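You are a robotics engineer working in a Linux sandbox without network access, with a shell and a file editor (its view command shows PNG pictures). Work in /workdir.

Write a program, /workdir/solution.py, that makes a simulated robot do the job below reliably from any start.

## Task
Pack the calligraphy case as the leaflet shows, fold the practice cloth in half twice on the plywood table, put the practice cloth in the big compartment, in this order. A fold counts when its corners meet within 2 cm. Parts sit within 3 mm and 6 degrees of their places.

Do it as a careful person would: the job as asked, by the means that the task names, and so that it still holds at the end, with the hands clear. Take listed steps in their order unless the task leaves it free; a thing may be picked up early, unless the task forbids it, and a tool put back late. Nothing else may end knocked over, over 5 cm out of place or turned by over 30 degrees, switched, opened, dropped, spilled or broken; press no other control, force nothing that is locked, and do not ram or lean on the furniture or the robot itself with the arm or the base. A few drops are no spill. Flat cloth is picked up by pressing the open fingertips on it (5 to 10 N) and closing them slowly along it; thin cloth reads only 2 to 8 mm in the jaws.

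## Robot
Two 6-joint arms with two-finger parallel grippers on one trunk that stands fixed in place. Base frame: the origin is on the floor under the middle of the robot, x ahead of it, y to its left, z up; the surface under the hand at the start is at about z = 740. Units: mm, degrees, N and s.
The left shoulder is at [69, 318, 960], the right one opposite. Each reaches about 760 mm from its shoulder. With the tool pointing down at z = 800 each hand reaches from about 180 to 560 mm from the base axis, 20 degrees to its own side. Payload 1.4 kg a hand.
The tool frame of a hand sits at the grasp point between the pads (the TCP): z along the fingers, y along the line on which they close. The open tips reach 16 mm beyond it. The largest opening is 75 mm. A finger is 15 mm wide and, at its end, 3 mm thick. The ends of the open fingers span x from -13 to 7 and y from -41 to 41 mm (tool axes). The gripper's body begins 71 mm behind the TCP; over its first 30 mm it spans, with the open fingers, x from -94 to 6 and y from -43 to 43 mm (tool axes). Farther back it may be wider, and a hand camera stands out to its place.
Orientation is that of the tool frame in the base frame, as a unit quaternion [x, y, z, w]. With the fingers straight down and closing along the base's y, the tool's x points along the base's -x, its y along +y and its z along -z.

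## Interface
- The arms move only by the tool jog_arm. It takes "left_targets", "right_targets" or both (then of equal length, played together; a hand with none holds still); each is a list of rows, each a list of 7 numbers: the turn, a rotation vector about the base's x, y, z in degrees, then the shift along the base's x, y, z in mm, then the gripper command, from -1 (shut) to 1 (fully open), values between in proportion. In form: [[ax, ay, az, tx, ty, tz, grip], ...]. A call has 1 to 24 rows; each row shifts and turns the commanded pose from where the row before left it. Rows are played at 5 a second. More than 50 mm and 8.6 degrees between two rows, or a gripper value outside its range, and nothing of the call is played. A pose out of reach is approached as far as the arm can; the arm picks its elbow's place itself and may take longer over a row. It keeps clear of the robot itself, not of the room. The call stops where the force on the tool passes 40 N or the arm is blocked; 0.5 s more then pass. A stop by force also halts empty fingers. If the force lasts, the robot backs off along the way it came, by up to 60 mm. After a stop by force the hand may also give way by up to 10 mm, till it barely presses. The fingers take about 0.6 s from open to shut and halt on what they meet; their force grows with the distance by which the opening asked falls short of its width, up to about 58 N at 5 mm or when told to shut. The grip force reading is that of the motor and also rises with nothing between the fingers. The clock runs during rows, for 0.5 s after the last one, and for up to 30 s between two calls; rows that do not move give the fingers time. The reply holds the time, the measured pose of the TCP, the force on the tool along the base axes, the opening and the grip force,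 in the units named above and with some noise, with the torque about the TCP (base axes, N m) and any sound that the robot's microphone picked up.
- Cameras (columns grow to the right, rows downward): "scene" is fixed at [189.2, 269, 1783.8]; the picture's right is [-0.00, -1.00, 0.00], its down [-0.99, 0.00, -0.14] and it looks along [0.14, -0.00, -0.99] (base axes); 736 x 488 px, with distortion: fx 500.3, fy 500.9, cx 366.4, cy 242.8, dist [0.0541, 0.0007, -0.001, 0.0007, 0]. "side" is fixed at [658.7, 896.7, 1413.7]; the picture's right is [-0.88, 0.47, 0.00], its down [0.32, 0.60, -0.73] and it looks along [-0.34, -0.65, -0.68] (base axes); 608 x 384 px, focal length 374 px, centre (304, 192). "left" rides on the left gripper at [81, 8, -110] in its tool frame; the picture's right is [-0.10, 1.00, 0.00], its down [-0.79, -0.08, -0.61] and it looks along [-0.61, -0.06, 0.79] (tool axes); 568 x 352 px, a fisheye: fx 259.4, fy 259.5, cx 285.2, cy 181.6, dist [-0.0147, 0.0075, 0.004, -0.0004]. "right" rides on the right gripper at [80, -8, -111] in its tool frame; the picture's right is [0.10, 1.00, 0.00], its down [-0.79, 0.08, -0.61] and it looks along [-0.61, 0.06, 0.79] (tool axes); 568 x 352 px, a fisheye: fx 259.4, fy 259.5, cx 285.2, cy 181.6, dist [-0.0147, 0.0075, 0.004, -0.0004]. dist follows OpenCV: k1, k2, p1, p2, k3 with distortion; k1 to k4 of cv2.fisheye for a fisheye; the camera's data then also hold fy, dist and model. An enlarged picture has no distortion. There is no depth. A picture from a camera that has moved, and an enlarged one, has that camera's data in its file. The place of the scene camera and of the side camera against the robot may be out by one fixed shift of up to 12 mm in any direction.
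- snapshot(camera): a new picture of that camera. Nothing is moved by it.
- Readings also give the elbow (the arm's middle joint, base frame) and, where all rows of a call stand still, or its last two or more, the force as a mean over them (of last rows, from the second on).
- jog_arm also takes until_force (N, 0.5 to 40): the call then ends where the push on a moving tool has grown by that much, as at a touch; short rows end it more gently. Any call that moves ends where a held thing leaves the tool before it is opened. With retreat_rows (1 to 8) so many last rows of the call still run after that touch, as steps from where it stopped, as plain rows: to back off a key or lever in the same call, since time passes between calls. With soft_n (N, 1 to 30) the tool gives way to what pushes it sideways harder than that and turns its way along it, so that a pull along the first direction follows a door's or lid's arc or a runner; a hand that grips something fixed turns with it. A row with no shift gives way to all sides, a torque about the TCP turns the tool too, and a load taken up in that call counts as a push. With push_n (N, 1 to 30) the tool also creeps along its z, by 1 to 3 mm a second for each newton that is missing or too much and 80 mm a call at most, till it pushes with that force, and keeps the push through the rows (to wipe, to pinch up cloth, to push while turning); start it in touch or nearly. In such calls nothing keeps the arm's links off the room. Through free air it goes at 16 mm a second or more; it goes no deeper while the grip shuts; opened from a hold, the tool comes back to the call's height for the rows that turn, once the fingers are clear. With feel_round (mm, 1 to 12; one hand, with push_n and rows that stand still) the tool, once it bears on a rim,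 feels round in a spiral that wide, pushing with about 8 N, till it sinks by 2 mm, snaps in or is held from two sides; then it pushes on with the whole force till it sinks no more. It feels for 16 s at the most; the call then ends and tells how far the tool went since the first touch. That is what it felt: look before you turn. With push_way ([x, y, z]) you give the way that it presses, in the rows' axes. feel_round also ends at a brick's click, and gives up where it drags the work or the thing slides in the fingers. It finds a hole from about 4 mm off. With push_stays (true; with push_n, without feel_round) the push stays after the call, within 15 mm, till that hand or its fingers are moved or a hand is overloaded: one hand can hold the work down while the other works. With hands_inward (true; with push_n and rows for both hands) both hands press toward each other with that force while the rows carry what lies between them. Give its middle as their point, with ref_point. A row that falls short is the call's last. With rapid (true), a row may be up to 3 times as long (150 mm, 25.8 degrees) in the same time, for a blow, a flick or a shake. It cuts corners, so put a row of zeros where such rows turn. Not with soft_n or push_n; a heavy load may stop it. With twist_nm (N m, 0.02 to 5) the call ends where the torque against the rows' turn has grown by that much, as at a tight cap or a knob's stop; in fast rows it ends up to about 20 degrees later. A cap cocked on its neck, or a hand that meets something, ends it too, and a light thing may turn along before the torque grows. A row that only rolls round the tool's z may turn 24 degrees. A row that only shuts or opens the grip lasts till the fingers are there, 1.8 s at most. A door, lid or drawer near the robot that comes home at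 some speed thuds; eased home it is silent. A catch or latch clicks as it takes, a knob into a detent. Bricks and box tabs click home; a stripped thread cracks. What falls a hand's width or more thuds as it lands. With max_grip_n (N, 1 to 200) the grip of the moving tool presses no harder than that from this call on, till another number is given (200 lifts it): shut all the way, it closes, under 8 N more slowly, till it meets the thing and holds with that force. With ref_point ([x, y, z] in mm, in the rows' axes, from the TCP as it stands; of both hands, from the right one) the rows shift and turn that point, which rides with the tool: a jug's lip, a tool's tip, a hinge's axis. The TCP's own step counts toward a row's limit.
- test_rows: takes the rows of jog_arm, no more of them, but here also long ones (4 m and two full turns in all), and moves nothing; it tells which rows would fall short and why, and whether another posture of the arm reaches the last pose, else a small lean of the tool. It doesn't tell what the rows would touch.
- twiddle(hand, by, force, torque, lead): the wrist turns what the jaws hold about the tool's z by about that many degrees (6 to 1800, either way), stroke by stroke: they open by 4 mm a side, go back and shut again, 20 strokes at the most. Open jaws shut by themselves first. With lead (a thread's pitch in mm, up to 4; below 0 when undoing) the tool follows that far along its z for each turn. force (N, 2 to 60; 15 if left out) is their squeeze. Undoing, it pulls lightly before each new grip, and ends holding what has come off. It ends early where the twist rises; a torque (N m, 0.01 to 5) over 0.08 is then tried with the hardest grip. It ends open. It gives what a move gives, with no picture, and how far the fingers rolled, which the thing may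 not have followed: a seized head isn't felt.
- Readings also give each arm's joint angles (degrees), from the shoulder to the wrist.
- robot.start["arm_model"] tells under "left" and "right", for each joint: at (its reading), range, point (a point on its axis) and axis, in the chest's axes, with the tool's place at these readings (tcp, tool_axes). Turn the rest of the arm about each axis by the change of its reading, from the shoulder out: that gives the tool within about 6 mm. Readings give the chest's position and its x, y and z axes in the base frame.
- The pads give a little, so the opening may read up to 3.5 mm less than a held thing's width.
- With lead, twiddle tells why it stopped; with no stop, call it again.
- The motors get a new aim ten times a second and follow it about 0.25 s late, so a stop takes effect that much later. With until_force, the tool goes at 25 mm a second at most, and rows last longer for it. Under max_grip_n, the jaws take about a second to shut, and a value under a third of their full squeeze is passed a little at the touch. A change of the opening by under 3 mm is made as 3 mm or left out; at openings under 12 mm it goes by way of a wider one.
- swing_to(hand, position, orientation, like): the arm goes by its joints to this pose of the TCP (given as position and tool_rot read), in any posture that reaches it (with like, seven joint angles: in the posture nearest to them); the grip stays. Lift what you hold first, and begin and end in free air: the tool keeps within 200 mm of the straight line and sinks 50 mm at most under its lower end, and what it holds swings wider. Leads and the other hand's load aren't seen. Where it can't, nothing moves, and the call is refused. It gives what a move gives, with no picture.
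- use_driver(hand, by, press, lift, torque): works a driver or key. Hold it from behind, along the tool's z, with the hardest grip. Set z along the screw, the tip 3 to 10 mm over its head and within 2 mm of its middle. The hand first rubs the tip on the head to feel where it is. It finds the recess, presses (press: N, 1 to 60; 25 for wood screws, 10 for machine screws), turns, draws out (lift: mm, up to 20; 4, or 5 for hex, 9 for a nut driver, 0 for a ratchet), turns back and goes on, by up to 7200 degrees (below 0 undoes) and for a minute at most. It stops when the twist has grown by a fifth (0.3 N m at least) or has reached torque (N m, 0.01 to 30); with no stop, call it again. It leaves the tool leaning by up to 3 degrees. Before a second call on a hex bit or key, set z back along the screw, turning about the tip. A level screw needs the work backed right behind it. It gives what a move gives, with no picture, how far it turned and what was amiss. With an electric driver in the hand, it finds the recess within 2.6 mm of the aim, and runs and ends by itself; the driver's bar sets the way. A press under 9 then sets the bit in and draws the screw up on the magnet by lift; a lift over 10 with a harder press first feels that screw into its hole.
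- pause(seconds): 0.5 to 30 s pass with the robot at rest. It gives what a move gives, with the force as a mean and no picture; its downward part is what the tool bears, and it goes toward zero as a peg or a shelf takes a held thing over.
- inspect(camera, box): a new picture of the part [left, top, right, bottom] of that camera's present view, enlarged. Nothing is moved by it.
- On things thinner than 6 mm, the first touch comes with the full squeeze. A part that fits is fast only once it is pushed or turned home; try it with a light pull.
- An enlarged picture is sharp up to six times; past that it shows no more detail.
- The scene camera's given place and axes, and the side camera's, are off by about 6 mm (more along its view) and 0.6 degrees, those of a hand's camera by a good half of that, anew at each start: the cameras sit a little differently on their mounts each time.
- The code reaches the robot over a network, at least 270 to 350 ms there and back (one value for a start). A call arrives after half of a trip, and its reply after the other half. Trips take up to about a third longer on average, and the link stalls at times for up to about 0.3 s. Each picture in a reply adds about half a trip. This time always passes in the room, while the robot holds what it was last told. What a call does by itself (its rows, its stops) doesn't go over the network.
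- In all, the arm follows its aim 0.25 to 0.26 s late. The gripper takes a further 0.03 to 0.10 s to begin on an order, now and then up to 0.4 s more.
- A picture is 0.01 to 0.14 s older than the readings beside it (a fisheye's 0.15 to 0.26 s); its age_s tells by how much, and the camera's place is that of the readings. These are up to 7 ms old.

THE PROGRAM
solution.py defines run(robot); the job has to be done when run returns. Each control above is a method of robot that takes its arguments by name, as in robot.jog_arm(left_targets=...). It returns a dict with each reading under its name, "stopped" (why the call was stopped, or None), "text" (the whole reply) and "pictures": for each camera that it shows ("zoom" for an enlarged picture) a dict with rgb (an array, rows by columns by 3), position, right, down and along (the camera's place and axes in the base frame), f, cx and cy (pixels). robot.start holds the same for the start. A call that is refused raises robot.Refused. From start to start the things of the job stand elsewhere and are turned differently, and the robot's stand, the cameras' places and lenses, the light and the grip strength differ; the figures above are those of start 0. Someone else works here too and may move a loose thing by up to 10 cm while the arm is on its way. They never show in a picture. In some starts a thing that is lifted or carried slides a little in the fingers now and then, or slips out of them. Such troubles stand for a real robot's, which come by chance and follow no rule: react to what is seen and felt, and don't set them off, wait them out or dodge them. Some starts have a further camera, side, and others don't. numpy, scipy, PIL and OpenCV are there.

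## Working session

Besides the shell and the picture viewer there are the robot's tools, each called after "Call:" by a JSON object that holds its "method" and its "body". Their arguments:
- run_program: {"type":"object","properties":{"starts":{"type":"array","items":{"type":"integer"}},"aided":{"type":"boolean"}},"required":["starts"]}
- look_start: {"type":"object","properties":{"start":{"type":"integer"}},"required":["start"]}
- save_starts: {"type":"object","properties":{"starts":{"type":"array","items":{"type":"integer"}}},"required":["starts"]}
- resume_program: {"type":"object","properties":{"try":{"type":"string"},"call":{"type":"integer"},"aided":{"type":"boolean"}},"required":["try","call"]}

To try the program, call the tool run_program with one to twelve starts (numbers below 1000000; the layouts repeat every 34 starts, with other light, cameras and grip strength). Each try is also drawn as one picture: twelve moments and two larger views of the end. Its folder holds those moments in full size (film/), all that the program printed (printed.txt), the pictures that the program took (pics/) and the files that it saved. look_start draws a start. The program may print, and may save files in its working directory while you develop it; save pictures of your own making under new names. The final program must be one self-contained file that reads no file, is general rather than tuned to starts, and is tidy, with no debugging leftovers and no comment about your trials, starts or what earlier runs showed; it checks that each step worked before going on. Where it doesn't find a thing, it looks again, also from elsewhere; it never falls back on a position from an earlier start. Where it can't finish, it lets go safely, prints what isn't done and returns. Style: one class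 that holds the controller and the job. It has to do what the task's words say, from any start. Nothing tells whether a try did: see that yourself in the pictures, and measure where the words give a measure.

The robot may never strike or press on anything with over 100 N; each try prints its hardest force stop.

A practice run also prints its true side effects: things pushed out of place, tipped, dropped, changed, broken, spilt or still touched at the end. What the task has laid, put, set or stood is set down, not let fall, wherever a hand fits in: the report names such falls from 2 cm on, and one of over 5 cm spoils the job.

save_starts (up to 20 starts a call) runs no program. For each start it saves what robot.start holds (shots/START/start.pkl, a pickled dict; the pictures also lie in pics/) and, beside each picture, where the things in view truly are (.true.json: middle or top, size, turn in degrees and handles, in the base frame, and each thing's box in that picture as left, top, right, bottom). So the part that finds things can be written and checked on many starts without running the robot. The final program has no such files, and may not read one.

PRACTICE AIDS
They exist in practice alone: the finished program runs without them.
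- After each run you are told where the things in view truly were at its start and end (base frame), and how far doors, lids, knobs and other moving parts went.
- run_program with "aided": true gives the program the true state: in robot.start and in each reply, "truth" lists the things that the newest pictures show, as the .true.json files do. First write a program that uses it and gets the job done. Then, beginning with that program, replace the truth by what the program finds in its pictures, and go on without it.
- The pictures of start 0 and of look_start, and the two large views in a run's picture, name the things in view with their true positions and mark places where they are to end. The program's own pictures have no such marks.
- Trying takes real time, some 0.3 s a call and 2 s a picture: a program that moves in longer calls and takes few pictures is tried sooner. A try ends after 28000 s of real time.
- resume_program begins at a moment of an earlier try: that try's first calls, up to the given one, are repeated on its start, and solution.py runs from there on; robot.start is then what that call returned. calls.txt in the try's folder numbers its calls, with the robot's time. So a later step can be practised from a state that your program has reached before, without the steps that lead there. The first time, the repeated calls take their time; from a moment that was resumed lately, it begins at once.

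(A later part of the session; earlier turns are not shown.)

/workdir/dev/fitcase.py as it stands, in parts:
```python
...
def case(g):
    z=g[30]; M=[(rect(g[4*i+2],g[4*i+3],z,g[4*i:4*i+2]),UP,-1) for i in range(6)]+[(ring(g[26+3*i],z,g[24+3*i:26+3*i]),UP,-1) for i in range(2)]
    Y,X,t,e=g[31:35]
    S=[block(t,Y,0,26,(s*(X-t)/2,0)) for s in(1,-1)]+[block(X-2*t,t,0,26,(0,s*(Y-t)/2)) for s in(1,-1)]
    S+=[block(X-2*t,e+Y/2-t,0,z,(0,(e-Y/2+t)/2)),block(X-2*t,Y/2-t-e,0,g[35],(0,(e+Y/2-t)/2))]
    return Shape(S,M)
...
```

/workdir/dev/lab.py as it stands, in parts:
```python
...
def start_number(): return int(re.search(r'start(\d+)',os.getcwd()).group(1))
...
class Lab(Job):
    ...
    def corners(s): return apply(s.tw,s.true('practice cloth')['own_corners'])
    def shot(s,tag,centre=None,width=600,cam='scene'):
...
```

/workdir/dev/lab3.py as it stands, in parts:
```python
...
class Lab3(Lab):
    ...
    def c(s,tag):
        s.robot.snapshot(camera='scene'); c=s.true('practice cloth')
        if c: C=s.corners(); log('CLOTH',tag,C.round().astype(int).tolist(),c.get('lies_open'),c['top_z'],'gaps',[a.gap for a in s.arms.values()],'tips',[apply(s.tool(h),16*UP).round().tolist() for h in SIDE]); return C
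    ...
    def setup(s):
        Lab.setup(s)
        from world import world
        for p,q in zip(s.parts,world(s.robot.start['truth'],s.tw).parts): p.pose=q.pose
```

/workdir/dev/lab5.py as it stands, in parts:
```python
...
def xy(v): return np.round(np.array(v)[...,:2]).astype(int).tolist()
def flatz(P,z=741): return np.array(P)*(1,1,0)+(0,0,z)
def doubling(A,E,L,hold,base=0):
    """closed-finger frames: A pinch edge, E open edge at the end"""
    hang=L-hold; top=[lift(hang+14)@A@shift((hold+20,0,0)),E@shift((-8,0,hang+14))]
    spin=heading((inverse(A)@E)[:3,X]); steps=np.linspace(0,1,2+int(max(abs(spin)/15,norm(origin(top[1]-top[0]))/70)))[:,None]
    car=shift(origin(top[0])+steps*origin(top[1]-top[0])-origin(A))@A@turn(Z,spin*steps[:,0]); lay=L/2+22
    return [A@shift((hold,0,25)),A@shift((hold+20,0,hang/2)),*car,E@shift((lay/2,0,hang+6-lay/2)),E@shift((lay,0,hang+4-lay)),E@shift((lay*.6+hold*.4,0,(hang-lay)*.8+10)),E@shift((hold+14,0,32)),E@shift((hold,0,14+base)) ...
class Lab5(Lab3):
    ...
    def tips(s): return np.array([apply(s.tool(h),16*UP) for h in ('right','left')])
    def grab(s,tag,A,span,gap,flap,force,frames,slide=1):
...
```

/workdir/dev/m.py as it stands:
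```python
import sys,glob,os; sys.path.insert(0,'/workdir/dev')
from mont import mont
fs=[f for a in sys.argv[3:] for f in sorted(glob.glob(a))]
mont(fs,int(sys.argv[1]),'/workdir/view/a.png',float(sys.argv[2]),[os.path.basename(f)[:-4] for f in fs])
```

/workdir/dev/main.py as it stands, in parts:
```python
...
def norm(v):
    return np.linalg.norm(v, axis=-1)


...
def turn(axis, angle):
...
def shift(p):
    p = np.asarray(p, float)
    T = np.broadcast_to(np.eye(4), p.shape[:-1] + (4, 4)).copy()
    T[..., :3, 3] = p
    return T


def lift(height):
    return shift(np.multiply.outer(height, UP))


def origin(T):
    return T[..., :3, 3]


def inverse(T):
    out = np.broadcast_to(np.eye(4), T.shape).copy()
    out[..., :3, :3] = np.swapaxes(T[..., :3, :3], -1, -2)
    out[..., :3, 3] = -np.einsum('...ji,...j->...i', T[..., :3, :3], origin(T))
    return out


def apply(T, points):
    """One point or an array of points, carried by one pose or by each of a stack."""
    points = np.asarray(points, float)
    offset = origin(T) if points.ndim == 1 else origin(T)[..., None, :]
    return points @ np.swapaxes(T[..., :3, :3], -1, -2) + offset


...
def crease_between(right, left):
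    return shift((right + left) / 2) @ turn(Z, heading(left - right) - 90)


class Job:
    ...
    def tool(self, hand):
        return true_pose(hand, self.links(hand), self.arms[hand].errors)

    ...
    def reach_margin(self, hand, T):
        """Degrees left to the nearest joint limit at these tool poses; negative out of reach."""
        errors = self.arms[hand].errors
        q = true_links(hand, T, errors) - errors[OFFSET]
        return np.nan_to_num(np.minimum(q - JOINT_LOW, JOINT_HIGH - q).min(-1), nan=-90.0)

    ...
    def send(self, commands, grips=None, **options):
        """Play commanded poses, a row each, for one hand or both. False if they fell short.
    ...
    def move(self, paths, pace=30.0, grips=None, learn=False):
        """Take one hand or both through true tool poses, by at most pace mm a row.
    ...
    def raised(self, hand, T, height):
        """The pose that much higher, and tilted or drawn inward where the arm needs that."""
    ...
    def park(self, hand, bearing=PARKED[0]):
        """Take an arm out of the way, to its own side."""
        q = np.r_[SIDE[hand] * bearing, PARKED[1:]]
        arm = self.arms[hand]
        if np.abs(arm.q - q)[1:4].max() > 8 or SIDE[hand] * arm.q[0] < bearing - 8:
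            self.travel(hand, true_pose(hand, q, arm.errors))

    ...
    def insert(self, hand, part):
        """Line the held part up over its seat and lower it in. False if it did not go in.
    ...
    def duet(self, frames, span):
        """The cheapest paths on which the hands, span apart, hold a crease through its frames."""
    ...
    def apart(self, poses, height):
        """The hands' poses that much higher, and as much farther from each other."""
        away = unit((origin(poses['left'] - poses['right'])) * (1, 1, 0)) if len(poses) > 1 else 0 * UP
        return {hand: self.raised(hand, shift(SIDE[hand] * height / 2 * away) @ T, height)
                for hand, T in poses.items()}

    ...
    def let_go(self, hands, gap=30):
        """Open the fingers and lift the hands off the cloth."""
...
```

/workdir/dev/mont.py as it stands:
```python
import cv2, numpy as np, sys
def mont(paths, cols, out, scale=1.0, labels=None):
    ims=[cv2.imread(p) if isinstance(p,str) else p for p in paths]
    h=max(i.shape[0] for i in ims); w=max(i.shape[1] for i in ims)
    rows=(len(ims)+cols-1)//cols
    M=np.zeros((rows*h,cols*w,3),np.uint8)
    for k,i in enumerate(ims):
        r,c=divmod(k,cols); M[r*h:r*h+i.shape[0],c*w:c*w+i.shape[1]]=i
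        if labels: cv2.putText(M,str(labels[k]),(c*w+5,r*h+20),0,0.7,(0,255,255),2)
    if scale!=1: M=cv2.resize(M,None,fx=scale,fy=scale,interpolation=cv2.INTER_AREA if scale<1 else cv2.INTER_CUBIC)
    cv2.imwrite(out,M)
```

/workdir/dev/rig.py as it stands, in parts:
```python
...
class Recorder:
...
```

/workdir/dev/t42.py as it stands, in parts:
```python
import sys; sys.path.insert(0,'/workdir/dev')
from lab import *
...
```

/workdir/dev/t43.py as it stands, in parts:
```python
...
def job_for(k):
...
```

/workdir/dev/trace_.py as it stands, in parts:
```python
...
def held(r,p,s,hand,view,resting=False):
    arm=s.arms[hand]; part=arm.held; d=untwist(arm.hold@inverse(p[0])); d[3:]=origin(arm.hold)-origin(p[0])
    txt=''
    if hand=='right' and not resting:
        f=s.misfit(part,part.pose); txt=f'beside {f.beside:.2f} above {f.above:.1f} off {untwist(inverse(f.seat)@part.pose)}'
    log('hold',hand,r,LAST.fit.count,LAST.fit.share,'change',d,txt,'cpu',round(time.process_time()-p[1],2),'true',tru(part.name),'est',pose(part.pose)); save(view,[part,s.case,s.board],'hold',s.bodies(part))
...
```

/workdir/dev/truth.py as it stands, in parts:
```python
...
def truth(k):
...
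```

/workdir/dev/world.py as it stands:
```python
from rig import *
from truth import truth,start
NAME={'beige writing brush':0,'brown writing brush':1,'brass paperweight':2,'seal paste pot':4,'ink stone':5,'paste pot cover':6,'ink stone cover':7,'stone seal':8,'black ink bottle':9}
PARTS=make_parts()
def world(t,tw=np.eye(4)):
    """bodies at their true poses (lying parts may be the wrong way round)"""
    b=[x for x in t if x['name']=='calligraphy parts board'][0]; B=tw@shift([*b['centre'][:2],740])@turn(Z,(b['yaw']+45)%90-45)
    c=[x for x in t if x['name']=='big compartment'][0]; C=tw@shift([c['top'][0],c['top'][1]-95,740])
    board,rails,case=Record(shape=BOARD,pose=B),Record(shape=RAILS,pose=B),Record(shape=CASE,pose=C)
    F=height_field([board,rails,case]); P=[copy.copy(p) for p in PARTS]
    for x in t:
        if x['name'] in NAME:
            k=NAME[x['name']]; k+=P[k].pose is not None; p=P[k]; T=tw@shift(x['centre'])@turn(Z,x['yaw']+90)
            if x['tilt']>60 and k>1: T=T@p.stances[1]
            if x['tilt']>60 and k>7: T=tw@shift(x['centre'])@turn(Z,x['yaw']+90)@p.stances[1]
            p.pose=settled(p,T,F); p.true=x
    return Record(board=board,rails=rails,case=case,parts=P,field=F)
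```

```bash
cd /workdir; for k in 55 123; do grep -E "GRAB|DROP|LAID|RESULT|STOP|SEEN" runs/024_start$k/log.txt | cut -c1-330; echo; done; python dev/m.py 4 0.7 'runs/024_start123/x*f1*' 
```

```text
[ 37    54] SEEN flat frame [413. 121. 741.] -2.3 size [352. 280.] area 0.969 [[236.0, -4.0], [243.0, 267.0], [576.0, -18.0], [584.0, 252.0]]
[ 49    78] GRAB f1 30 6 10 gaps [1.9, 0.0] tips shut [[24, -124], [26, 124]] corners up [[-7, 115, 0], [28, -138, 10], [336, -142, 0], [330, 132, 0]]
[ 62   100] LAID f1 corners [[85, -93, 17], [186, -136, 101], [-33, -156, 17], [41, -26, 0]] turn -29.7
[ 64   109] STOP jog_arm time_s: 108.6 | left_position: [416.0, 7.4, 856.0] | left_tool_rot: [-0.036, 0.994, -0.084, 0.054] | left_contact_force: [9.9, -5.4, -0.3] | left_ft_torque: [0.0, 0.13, 0.06] | left_finger_gap: 0.0 | left_gripper_force: 45.2 | left_joint angles: [34.5, 43.7, 0.0, 72.6, 53.0, 86.0, 39.1] | left_elbow: [22
[ 64   109] move left STOPPED to [392.3  83.5 789.4] err [ 18.9 -74.2  67.7] [-10.8  -0.7   3.4] lead [ 0. -0.  0.  0.  0.  0.] gap 0.0
[ 64   109] move right STOPPED to [145.2  79.2 789.2] err [ 32.2 -77.6  72.8] [-9.8 -1.5  4.6] lead [ 0.  0.  0. -0. -0.  0.] gap 1.9
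[ 68   111] STOP jog_arm time_s: 111.3 | left_position: [414.5, 14.0, 849.0] | left_tool_rot: [-0.03, 0.995, -0.076, 0.053] | left_contact_force: [4.5, -4.0, -0.1] | left_ft_torque: [0.02, 0.13, 0.07] | left_finger_gap: 0.0 | left_gripper_force: 45.4 | left_joint angles: [34.2, 43.6, 0.0, 74.2, 52.1, 86.6, 38.0] | left_elbow: [2
[ 68   111] move left STOPPED to [393.6  97.5 762. ] err [ 16.2 -81.6  88.1] [-9.7 -5.6  3.2] lead [ 0.  0.  0. -0.  0.  0.] gap 0.0
[ 68   111] move right STOPPED to [146.5  93.3 761.8] err [ 30.9 -89.4 100.4] [-9.4 -6.8  3.8] lead [ 0.  0.  0. -0. -0.  0.] gap 1.9
[ 77   122] DROP f1 30 3 tips [[128, -91], [120, 141]] [[116, -94], [100, 141]] corners down [[77, 14], [122, -104], [-28, -64], [26, 79]] open [[76, 15], [141, -98], [-28, -64], [26, 79]] free [[76, 15], [141, -98], [-28, -64], [26, 79]] z [759.0, 706.0, 758.0, 741.0]
[ 82   134] SEEN f1 frame [292.  57. 741.] -94.8 size [204. 187.] area 0.257 [[209.0, 164.0], [388.0, 95.0], [196.0, -37.0], [327.0, 6.0]]
[ 83   134] RESULT f1 [array([-55.,  59.]), array([-171.,   19.])]

[ 37    53] SEEN flat frame [406. 132. 741.] -1.7 size [352. 280.] area 0.971 [[231.0, 5.0], [235.0, 277.0], [570.0, -6.0], [576.0, 265.0]]
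[ 49    78] GRAB f1 46 10 8 gaps [2.2, 2.2] tips shut [[42, -125], [42, 124]] corners up [[54, 135, 7], [47, -137, 5], [323, -148, 0], [327, 126, 0]]
[ 62   100] LAID f1 corners [[193, 137, 84], [188, -136, 78], [-2, -137, 0], [2, 137, 0]] turn -1.0
[ 76   121] DROP f1 46 5 tips [[57, -122], [57, 121]] [[44, -123], [43, 121]] corners down [[43, 135], [41, -134], [-5, -136], [0, 135]] open [[9, 131], [47, -136], [5, -143], [-26, 126]] free [[6, 128], [31, -133], [5, -144], [-25, 125]] z [743.0, 743.0, 741.0, 741.0]
[ 79   131] SEEN f1 frame [373. 128. 741.] -53.5 size [174. 283.] area 0.48 [[223.0, 120.0], [442.0, 272.0], [309.0, -23.0], [528.0, 135.0]]
[ 80   131] RESULT f1 [array([-32.,   1.]), array([-27.,  -9.])]
[ 91   155] GRAB n0 34 10 7 gaps [2.5, 1.8] tips shut [[31, -123], [34, 126]] corners up [[38, 129, 4], [38, -138, 7], [-27, -143, -1], [-31, 130, -1]]
[104   174] DROP n0 34 5 tips [[41, -123], [42, 123]] [[35, -126], [33, 123]] corners down [[31, 128], [29, -131], [0, -138], [0, 134]] open [[9, 126], [18, -125], [1, -139], [-17, 130]] free [[10, 127], [17, -125], [2, -141], [-17, 129]] z [743.0, 743.0, 741.0, 741.0]
[114   191] GRAB n1 44 10 7 gaps [2.9, 2.2] tips shut [[38, -122], [41, 122]] corners up [[42, 126, 11], [47, -123, 7], [-12, -141, -1], [-16, 130, -1]]
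[126   208] DROP n1 44 5 tips [[53, -124], [50, 122]] [[40, -126], [36, 122]] corners down [[39, 127], [43, -121], [4, -136], [9, 135]] open [[18, 131], [12, -123], [-12, -137], [-22, 129]] free [[18, 129], [12, -123], [-11, -138], [-22, 128]] z [742.0, 743.0, 741.0, 741.0]
[130   218] SEEN f1 frame [356. 146. 741.] -45.6 size [168. 283.] area 0.457 [[212.0, 123.0], [409.0, 294.0], [310.0, -9.0], [499.0, 180.0]]
[131   218] RESULT f1 [array([-40.,   2.]), array([-25., -12.])]
[143   247] GRAB f2 66 6 12 gaps [2.9, 2.2] tips shut [[51, -64], [58, 62]] corners up [[262, 54, 0], [64, 62, 16], [73, 79, 19], [265, 92, -2]]
[155   266] LAID f2 corners [[37, 44, 4], [146, 62, 34], [155, 80, 39], [23, 82, 0]] turn 0.0
[170   294] DROP f2 66 5 tips [[78, -57], [77, 59]] [[45, -68], [55, 61]] corners down [[-4, 64], [65, 60], [79, 80], [-21, 95]] open [[-40, 48], [18, 57], [33, 78], [-68, 78]] free [[-40, 48], [21, 59], [29, 81], [-69, 76]] z [742.0, 754.0, 746.0, 741.0]
[173   305] SEEN f2 frame [272. 103. 741.] 11.0 size [145. 175.] area 0.205 [[215.0, 59.0], [192.0, 177.0], [329.0, 40.0], [319.0, 179.0]]
[174   305] RESULT f2 spread 98 [[-25.0, -18.0], [36.0, -7.0], [43.0, 15.0], [-55.0, 10.0]]
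[186   334] GRAB c 74 4 10 gaps [5.4, 4.0] tips shut [[62, -68], [54, 68]] corners up [[-17, 63, 14], [80, 56, 35], [80, 73, 38], [23, 89, -5]]
[202   360] DROP c 60 5 tips [[78, -62], [82, 59]] [[43, -68], [57, 63]] corners down [[135, 77], [80, 53], [80, 71], [121, 62]] open [[135, 77], [68, 58], [75, 72], [113, 67]] free [[135, 77], [71, 57], [70, 72], [114, 67]] z [756.0, 772.0, 764.0, 745.0]
[205   372] SEEN end frame [ 372. -128.  741.] 0.0 size [231. 185.] area 0.15 [[256.0, -220.0], [258.0, -36.0], [382.0, -191.0], [480.0, -37.0]]
[206   372] RESULT end spread 69 [[38.0, 9.0], [-27.0, -11.0], [-27.0, 4.0], [16.0, -1.0]]
```

View /workdir/view/a.png

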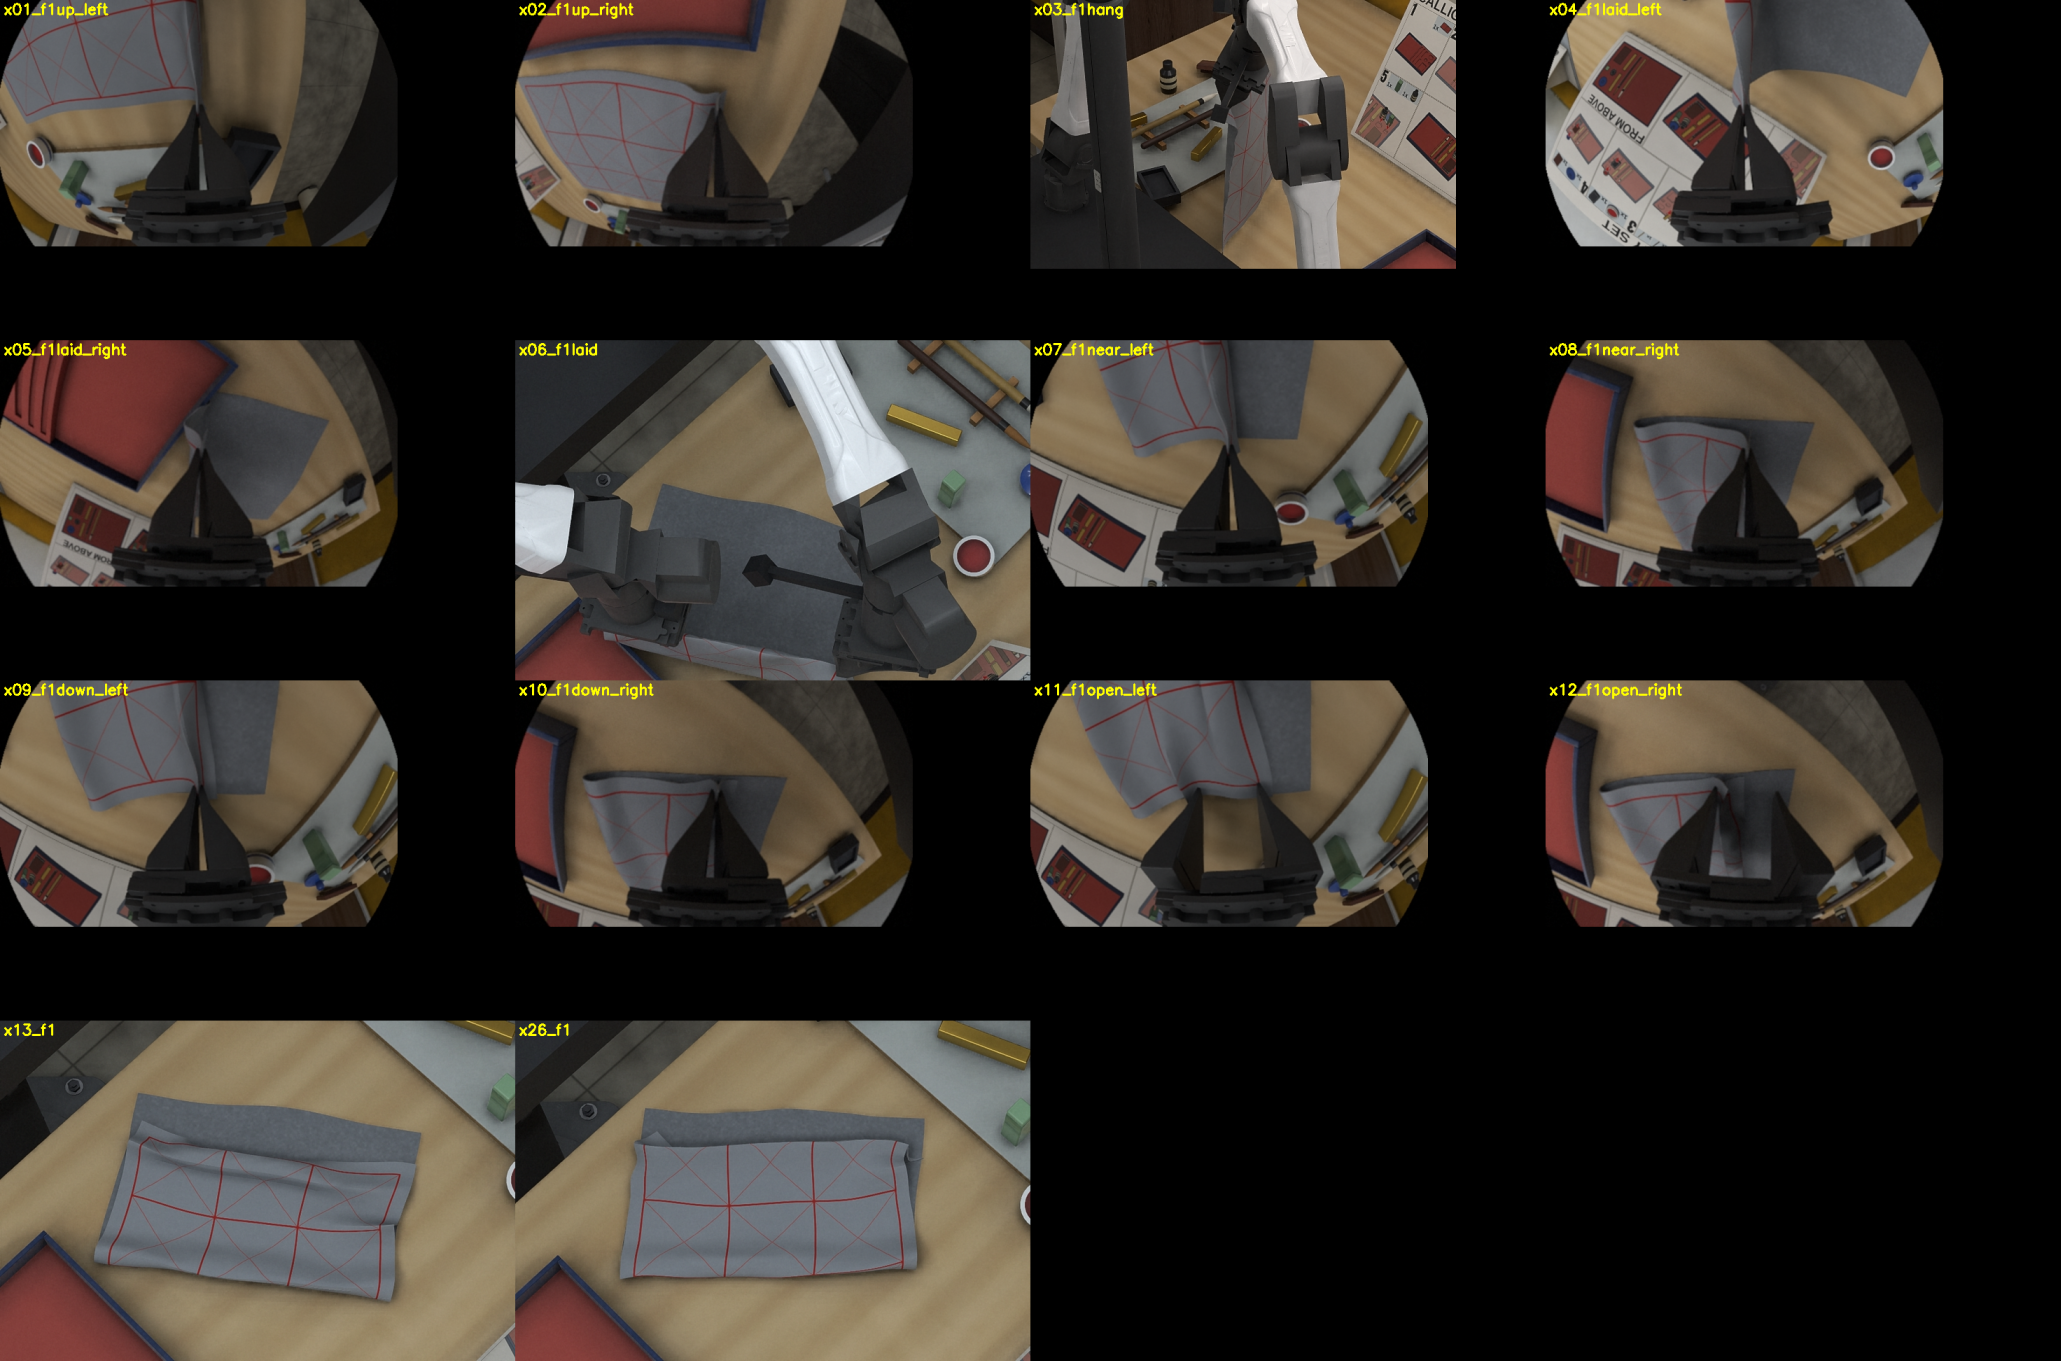

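```bash
cd /workdir; cat > solution.py <<'E'
import sys; sys.path.insert(0,'/workdir/dev')
from lab5 import *
def run(robot):
    j=Lab5(Recorder(robot)); STATE.job=j
    try: work(j)
    except Exception as e: log(traceback.format_exc()); print('FAILED',repr(e)[:100])
def opening(j,gap,rows=3):
    for _ in range(3):
        if j.send({h:np.repeat(j.arms[h].command[None],rows+1,0) for h in SIDE},{h:np.r_[np.linspace(j.arms[h].grip,gap/37.5-1,rows+1)[1:],gap/37.5-1] for h in SIDE}): break
def work(j):
    j.setup(); v=start_number()//34%4; cx,cy=origin(j.case.pose)[:2]; th=-40
    H=shift((400,cy+188+165,741))@turn(Z,th); E=H@shift((-100,0,0)); held=[1,0]
    PIN=[(40,8),(40,-8),(36,2),(50,-20),(44,5),(44,-14),(40,8),(36,-4)]
    REL=['low','air','in','out','wipe','high','airwipe','low']
    for k in range(8):
        gap,flap=PIN[(k+2*v)%8] if k else (42,8); rel=REL[(k+v*3)%8]; tag=f'k{k}'; hold=gap+flap
        for attempt in range(3):
            C=j.corners(); A=crease_between(*flatz(C[held])); span=min(250,norm(C[held[0]]-C[held[1]])-24); hold=gap+flap
            fr=doubling(A,E,343,hold)[:-6]; hang=343-hold; x=hold+70
            fr+=[E@shift((100,0,hang-94)),E@shift((225,0,hang-221)),E@shift((x+40,0,62))]
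            fr+=[E@shift(p) for p in {'air':[(x+20,0,40),(x,0,22)],'airwipe':[(x+20,0,40),(x,0,18)],'high':[(x+25,0,50),(x+10,0,38)]}.get(rel,[(x+14,0,30),(x,0,7)])]
            P=j.grab(tag,A,span,gap,flap,9,fr,slide=0)
            if min(a.gap for a in j.arms.values())>.4: break
            j.move({h:lift(5)@P[h][0] for h in P},8); j.let_go(SIDE,40); j.c('again'); gap,flap=44,8
        j.move({h:P[h][2:-5] for h in P},16); j.move({h:P[h][-5:-3] for h in P},12); L=j.c(tag+' laid')
        if rel in('in','out'):
            a=30 if rel=='in' else -30
            for h in P:
                for i,f in zip((-2,-1),(.6,1)):
                    T=fr[i]@turn(Y,a*f)@inverse(fr[i])@P[h][i]
                    if j.reach_margin(h,T)>0: P[h][i]=T
                    else: log('no roll',h)
        j.move({h:P[h][-3:] for h in P},8); D=j.c(tag+' down'); t=j.tips(); I=inverse(E)
        opening(j,24); O=j.c(tag+' open')
        for h in P: j.shot(tag+'open_'+h,cam=h)
        if rel in('wipe','in','airwipe'): j.move({h:shift(-E[:3,0]*(hold+15))@P[h][-1] for h in P},8)
        poses={h:j.tool(h) for h in SIDE}; clear=j.apart(poses,80); j.move({h:[j.raised(h,T,40),clear[h]] for h,T in poses.items()},12); F=j.c(tag+' free')
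        other=[2,3] if held==[1,0] else [1,0]; f=lambda Q:xy(apply(I,Q[held])-apply(I,t))
        log('CYCLE',k,gap,flap,rel,'held',f(D),'open',f(O),'free',f(F),'z',F[held,2].round().tolist(),'laid',xy(apply(I,L[other])),'bottom end',xy(apply(I,F[other])))
        for h in SIDE: j.park(h,50)
        j.shot(tag+'top',origin(H),440); held=other
E
cd dev; cat > t52.py <<'E'
from t43 import *
import lab5
j=job_for(21); W=world(truth(21))
for p,q in zip(j.parts,W.parts): p.pose=q.pose
cx,cy=origin(j.case.pose)[:2].round(); A=crease_between(j.C[1],j.C[0]); th=-40
H=shift((400,cy+188+165,741))@turn(Z,th); E=H@shift((-100,0,0)); hold=48; hang=343-hold; x=hold+70
for A in (A,E):
    fr=lab5.doubling(A,E,343,hold)[:-6]+[E@shift((100,0,hang-94)),E@shift((225,0,hang-221)),E@shift((x+40,0,62)),E@shift((x,0,7))]
    print(j.duet(np.array([A@shift((10,0,0)),*fr]),250).cost,apply(E,[(0,137,0),(0,-137,0),(215,137,0),(215,-137,0)]))
E
python t52.py
```

```text
32.070627737855965 [[411.46 282.23 741.  ]
 [235.33  72.33 741.  ]
 [576.16 144.03 741.  ]
 [400.03 -65.87 741.  ]]
33.17848680141553 [[411.46 282.23 741.  ]
 [235.33  72.33 741.  ]
 [576.16 144.03 741.  ]
 [400.03 -65.87 741.  ]]
```

```bash
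cd /workdir; sed -i 's/H=shift((400,cy+188+165,741))/H=shift((395,cy+188+190,741))/' solution.py; grep -c "188+190" solution.py
```

```text
1
```

Call:
{"method": "run_program", "body": {"starts": [21,55,89,123], "aided": true}}

```text
start 21: the program ran to its end; ended at 335 s after 169 calls; force stops 0; side effects: none; picture: runs/025_start21/film.png
truly, at the start (base frame, mm): beige writing brush middle [413.0, 478.0, 764.0], turned -90.0 degrees; brass paperweight middle [328.0, 520.0, 758.0], turned -99.0 degrees; brown writing brush middle [413.0, 438.0, 764.0], turned -90.0 degrees; brass paperweight middle [405.0, 375.0, 758.0], turned 111.0 degrees; ink stone middle [262.0, 331.0, 760.0], turned 161.0 degrees; black ink bottle middle [474.0, 574.0, 773.0], turned 26.0 degrees; stone seal middle [486.0, 330.0, 777.0], turned -90.0 degrees; seal paste pot middle [556.0, 294.0, 757.0], turned 100.0 degrees; ink stone cover middle [584.0, 551.0, 755.0], turned 39.0 degrees; paste pot cover middle [548.0, 417.0, 763.0], turned -90.0 degrees; practice cloth middle [414.0, 119.0, 741.0], its own corners [[240.0, 264.0, 741.0], [237.0, -10.0, 741.0], [580.0, -18.0, 741.0], [583.0, 255.0, 741.0]], 100% lying open; plywood table top [598.0, 105.0, 740.0], turned 90.0 degrees; big compartment top [398.0, -145.0, 744.0], turned -90.0 degrees; calligraphy parts board middle [413.0, 425.0, 750.0], turned -90.0 degrees; calligraphy case middle [398.0, -240.0, 753.0], turned -90.0 degrees
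truly, at the end (base frame, mm): beige writing brush middle [413.0, 478.0, 764.0], turned -90.0 degrees; brass paperweight middle [328.0, 520.0, 758.0], turned -99.0 degrees; brown writing brush middle [413.0, 438.0, 764.0], turned -90.0 degrees; brass paperweight middle [405.0, 375.0, 758.0], turned 111.0 degrees; ink stone middle [262.0, 331.0, 760.0], turned 161.0 degrees; black ink bottle middle [474.0, 574.0, 773.0], turned 26.0 degrees; stone seal middle [522.0, 327.0, 759.0], turned -86.0 degrees; seal paste pot middle [556.0, 294.0, 757.0], turned 100.0 degrees; ink stone cover middle [584.0, 551.0, 755.0], turned 39.0 degrees; paste pot cover middle [548.0, 417.0, 763.0], turned -90.0 degrees; practice cloth middle [354.0, 135.0, 745.0], its own corners [[424.0, 267.0, 742.0], [261.0, 88.0, 742.0], [217.0, 71.0, 741.0], [411.0, 256.0, 741.0]], 48% lying open; plywood table top [598.0, 105.0, 740.0], turned 90.0 degrees; big compartment top [398.0, -145.0, 744.0], turned -90.0 degrees; blue letter tile middle [438.0, -589.0, 780.0], turned -90.0 degrees; letter rail middle [371.0, -652.0, 759.0], turned -90.0 degrees; orange letter tile middle [438.0, -631.0, 780.0], turned -90.0 degrees
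FAILED RuntimeError('no plan k3')

start 55: the program ran to its end; ended at 205 s after 124 calls; force stops 0; side effects: none; picture: runs/025_start55/film.png
truly, at the start (base frame, mm): beige writing brush middle [413.0, 478.0, 764.0], turned -90.0 degrees; brass paperweight middle [328.0, 520.0, 758.0], turned -99.0 degrees; brown writing brush middle [413.0, 438.0, 764.0], turned -90.0 degrees; brass paperweight middle [405.0, 375.0, 758.0], turned 111.0 degrees; ink stone middle [262.0, 331.0, 760.0], turned 161.0 degrees; black ink bottle middle [474.0, 574.0, 773.0], turned 26.0 degrees; stone seal middle [486.0, 330.0, 777.0], turned -90.0 degrees; seal paste pot middle [556.0, 294.0, 757.0], turned 100.0 degrees; ink stone cover middle [584.0, 551.0, 755.0], turned 39.0 degrees; paste pot cover middle [548.0, 417.0, 763.0], turned -90.0 degrees; practice cloth middle [414.0, 119.0, 741.0], its own corners [[240.0, 264.0, 741.0], [237.0, -10.0, 741.0], [580.0, -18.0, 741.0], [583.0, 255.0, 741.0]], 100% lying open; plywood table top [598.0, 105.0, 740.0], turned 90.0 degrees; big compartment top [398.0, -145.0, 744.0], turned -90.0 degrees; calligraphy case middle [398.0, -240.0, 753.0], turned -90.0 degrees; calligraphy parts board middle [413.0, 425.0, 750.0], turned -90.0 degrees
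truly, at the end (base frame, mm): beige writing brush middle [413.0, 478.0, 764.0], turned -90.0 degrees; brass paperweight middle [328.0, 520.0, 758.0], turned -99.0 degrees; brown writing brush middle [413.0, 438.0, 764.0], turned -90.0 degrees; brass paperweight middle [405.0, 375.0, 758.0], turned 111.0 degrees; ink stone middle [262.0, 331.0, 760.0], turned 161.0 degrees; black ink bottle middle [474.0, 574.0, 773.0], turned 26.0 degrees; stone seal middle [485.0, 330.0, 777.0], turned -96.0 degrees; seal paste pot middle [556.0, 294.0, 757.0], turned 100.0 degrees; ink stone cover middle [584.0, 551.0, 755.0], turned 39.0 degrees; paste pot cover middle [548.0, 417.0, 763.0], turned -90.0 degrees; practice cloth middle [390.0, 133.0, 744.0], its own corners [[485.0, 222.0, 743.0], [301.0, 32.0, 743.0], [213.0, 136.0, 741.0], [413.0, 304.0, 741.0]], 63% lying open; plywood table top [598.0, 105.0, 740.0], turned 90.0 degrees; big compartment top [398.0, -145.0, 744.0], turned -90.0 degrees; calligraphy parts board middle [413.0, 425.0, 750.0], turned -90.0 degrees; calligraphy leaflet middle [723.0, 27.0, 873.0], turned -92.0 degrees; calligraphy case middle [398.0, -240.0, 753.0], turned -90.0 degrees
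FAILED RuntimeError('no plan k1')

start 89: the program ran to its end; ended at 211 s after 118 calls; force stops 0; side effects: none; picture: runs/025_start89/film.png
truly, at the start (base frame, mm): beige writing brush middle [413.0, 478.0, 764.0], turned -90.0 degrees; brass paperweight middle [328.0, 520.0, 758.0], turned -99.0 degrees; brown writing brush middle [413.0, 438.0, 764.0], turned -90.0 degrees; brass paperweight middle [405.0, 375.0, 758.0], turned 111.0 degrees; ink stone middle [262.0, 331.0, 760.0], turned 161.0 degrees; black ink bottle middle [474.0, 574.0, 773.0], turned 26.0 degrees; stone seal middle [486.0, 330.0, 777.0], turned -90.0 degrees; seal paste pot middle [556.0, 294.0, 757.0], turned 100.0 degrees; ink stone cover middle [584.0, 551.0, 755.0], turned 39.0 degrees; paste pot cover middle [548.0, 417.0, 763.0], turned -90.0 degrees; practice cloth middle [414.0, 119.0, 741.0], its own corners [[240.0, 264.0, 741.0], [237.0, -10.0, 741.0], [580.0, -18.0, 741.0], [583.0, 255.0, 741.0]], 100% lying open; plywood table top [598.0, 105.0, 740.0], turned 90.0 degrees; big compartment top [398.0, -145.0, 744.0], turned -90.0 degrees; calligraphy parts board middle [413.0, 425.0, 750.0], turned -90.0 degrees; calligraphy case middle [398.0, -240.0, 753.0], turned -90.0 degrees
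truly, at the end (base frame, mm): beige writing brush middle [413.0, 478.0, 764.0], turned -90.0 degrees; brass paperweight middle [328.0, 520.0, 758.0], turned -99.0 degrees; brown writing brush middle [413.0, 438.0, 764.0], turned -90.0 degrees; brass paperweight middle [405.0, 375.0, 758.0], turned 111.0 degrees; ink stone middle [262.0, 331.0, 760.0], turned 161.0 degrees; black ink bottle middle [474.0, 574.0, 773.0], turned 26.0 degrees; stone seal middle [487.0, 368.0, 759.0], turned -103.0 degrees; seal paste pot middle [556.0, 294.0, 757.0], turned 101.0 degrees; ink stone cover middle [584.0, 551.0, 755.0], turned 39.0 degrees; paste pot cover middle [548.0, 417.0, 763.0], turned -90.0 degrees; practice cloth middle [379.0, 141.0, 744.0], its own corners [[484.0, 227.0, 742.0], [283.0, 46.0, 744.0], [212.0, 148.0, 741.0], [403.0, 305.0, 741.0]], 59% lying open; plywood table top [598.0, 105.0, 740.0], turned 90.0 degrees; big compartment top [398.0, -145.0, 744.0], turned -90.0 degrees; calligraphy parts board middle [413.0, 425.0, 750.0], turned -90.0 degrees; calligraphy leaflet middle [723.0, 27.0, 873.0], turned -92.0 degrees; calligraphy case middle [398.0, -240.0, 753.0], turned -90.0 degrees
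FAILED RuntimeError('no plan k1')

start 123: the program ran to its end; ended at 572 s after 269 calls; force stops 0; side effects: none; picture: runs/025_start123/film.png
truly, at the start (base frame, mm): beige writing brush middle [413.0, 478.0, 764.0], turned -90.0 degrees; brass paperweight middle [328.0, 520.0, 758.0], turned -99.0 degrees; brown writing brush middle [413.0, 438.0, 764.0], turned -90.0 degrees; brass paperweight middle [405.0, 375.0, 758.0], turned 111.0 degrees; ink stone middle [262.0, 331.0, 760.0], turned 161.0 degrees; black ink bottle middle [474.0, 574.0, 773.0], turned 26.0 degrees; stone seal middle [486.0, 330.0, 777.0], turned -90.0 degrees; seal paste pot middle [556.0, 294.0, 757.0], turned 100.0 degrees; ink stone cover middle [584.0, 551.0, 755.0], turned 39.0 degrees; paste pot cover middle [548.0, 417.0, 763.0], turned -90.0 degrees; practice cloth middle [414.0, 119.0, 741.0], its own corners [[240.0, 264.0, 741.0], [237.0, -10.0, 741.0], [580.0, -18.0, 741.0], [583.0, 255.0, 741.0]], 100% lying open; plywood table top [598.0, 105.0, 740.0], turned 90.0 degrees; big compartment top [398.0, -145.0, 744.0], turned -90.0 degrees; calligraphy parts board middle [413.0, 425.0, 750.0], turned -90.0 degrees; calligraphy case middle [398.0, -240.0, 753.0], turned -90.0 degrees
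truly, at the end (base frame, mm): beige writing brush middle [413.0, 478.0, 764.0], turned -90.0 degrees; brass paperweight middle [328.0, 520.0, 758.0], turned -99.0 degrees; brown writing brush middle [413.0, 438.0, 764.0], turned -90.0 degrees; brass paperweight middle [405.0, 375.0, 758.0], turned 111.0 degrees; ink stone middle [262.0, 331.0, 760.0], turned 161.0 degrees; black ink bottle middle [474.0, 574.0, 773.0], turned 26.0 degrees; stone seal middle [482.0, 368.0, 759.0], turned -100.0 degrees; seal paste pot middle [556.0, 294.0, 757.0], turned 100.0 degrees; ink stone cover middle [584.0, 551.0, 755.0], turned 39.0 degrees; paste pot cover middle [548.0, 417.0, 763.0], turned -90.0 degrees; practice cloth middle [476.0, 155.0, 754.0], its own corners [[513.0, 240.0, 741.0], [512.0, 83.0, 741.0], [349.0, 63.0, 741.0], [547.0, 161.0, 741.0]], 30% lying open; plywood table top [598.0, 105.0, 740.0], turned 90.0 degrees; big compartment top [398.0, -145.0, 744.0], turned -90.0 degrees; blue letter tile middle [438.0, -589.0, 780.0], turned -90.0 degrees; letter rail middle [371.0, -652.0, 759.0], turned -90.0 degrees; orange letter tile middle [438.0, -631.0, 780.0], turned -90.0 degrees
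FAILED RuntimeError('no plan k6')
```

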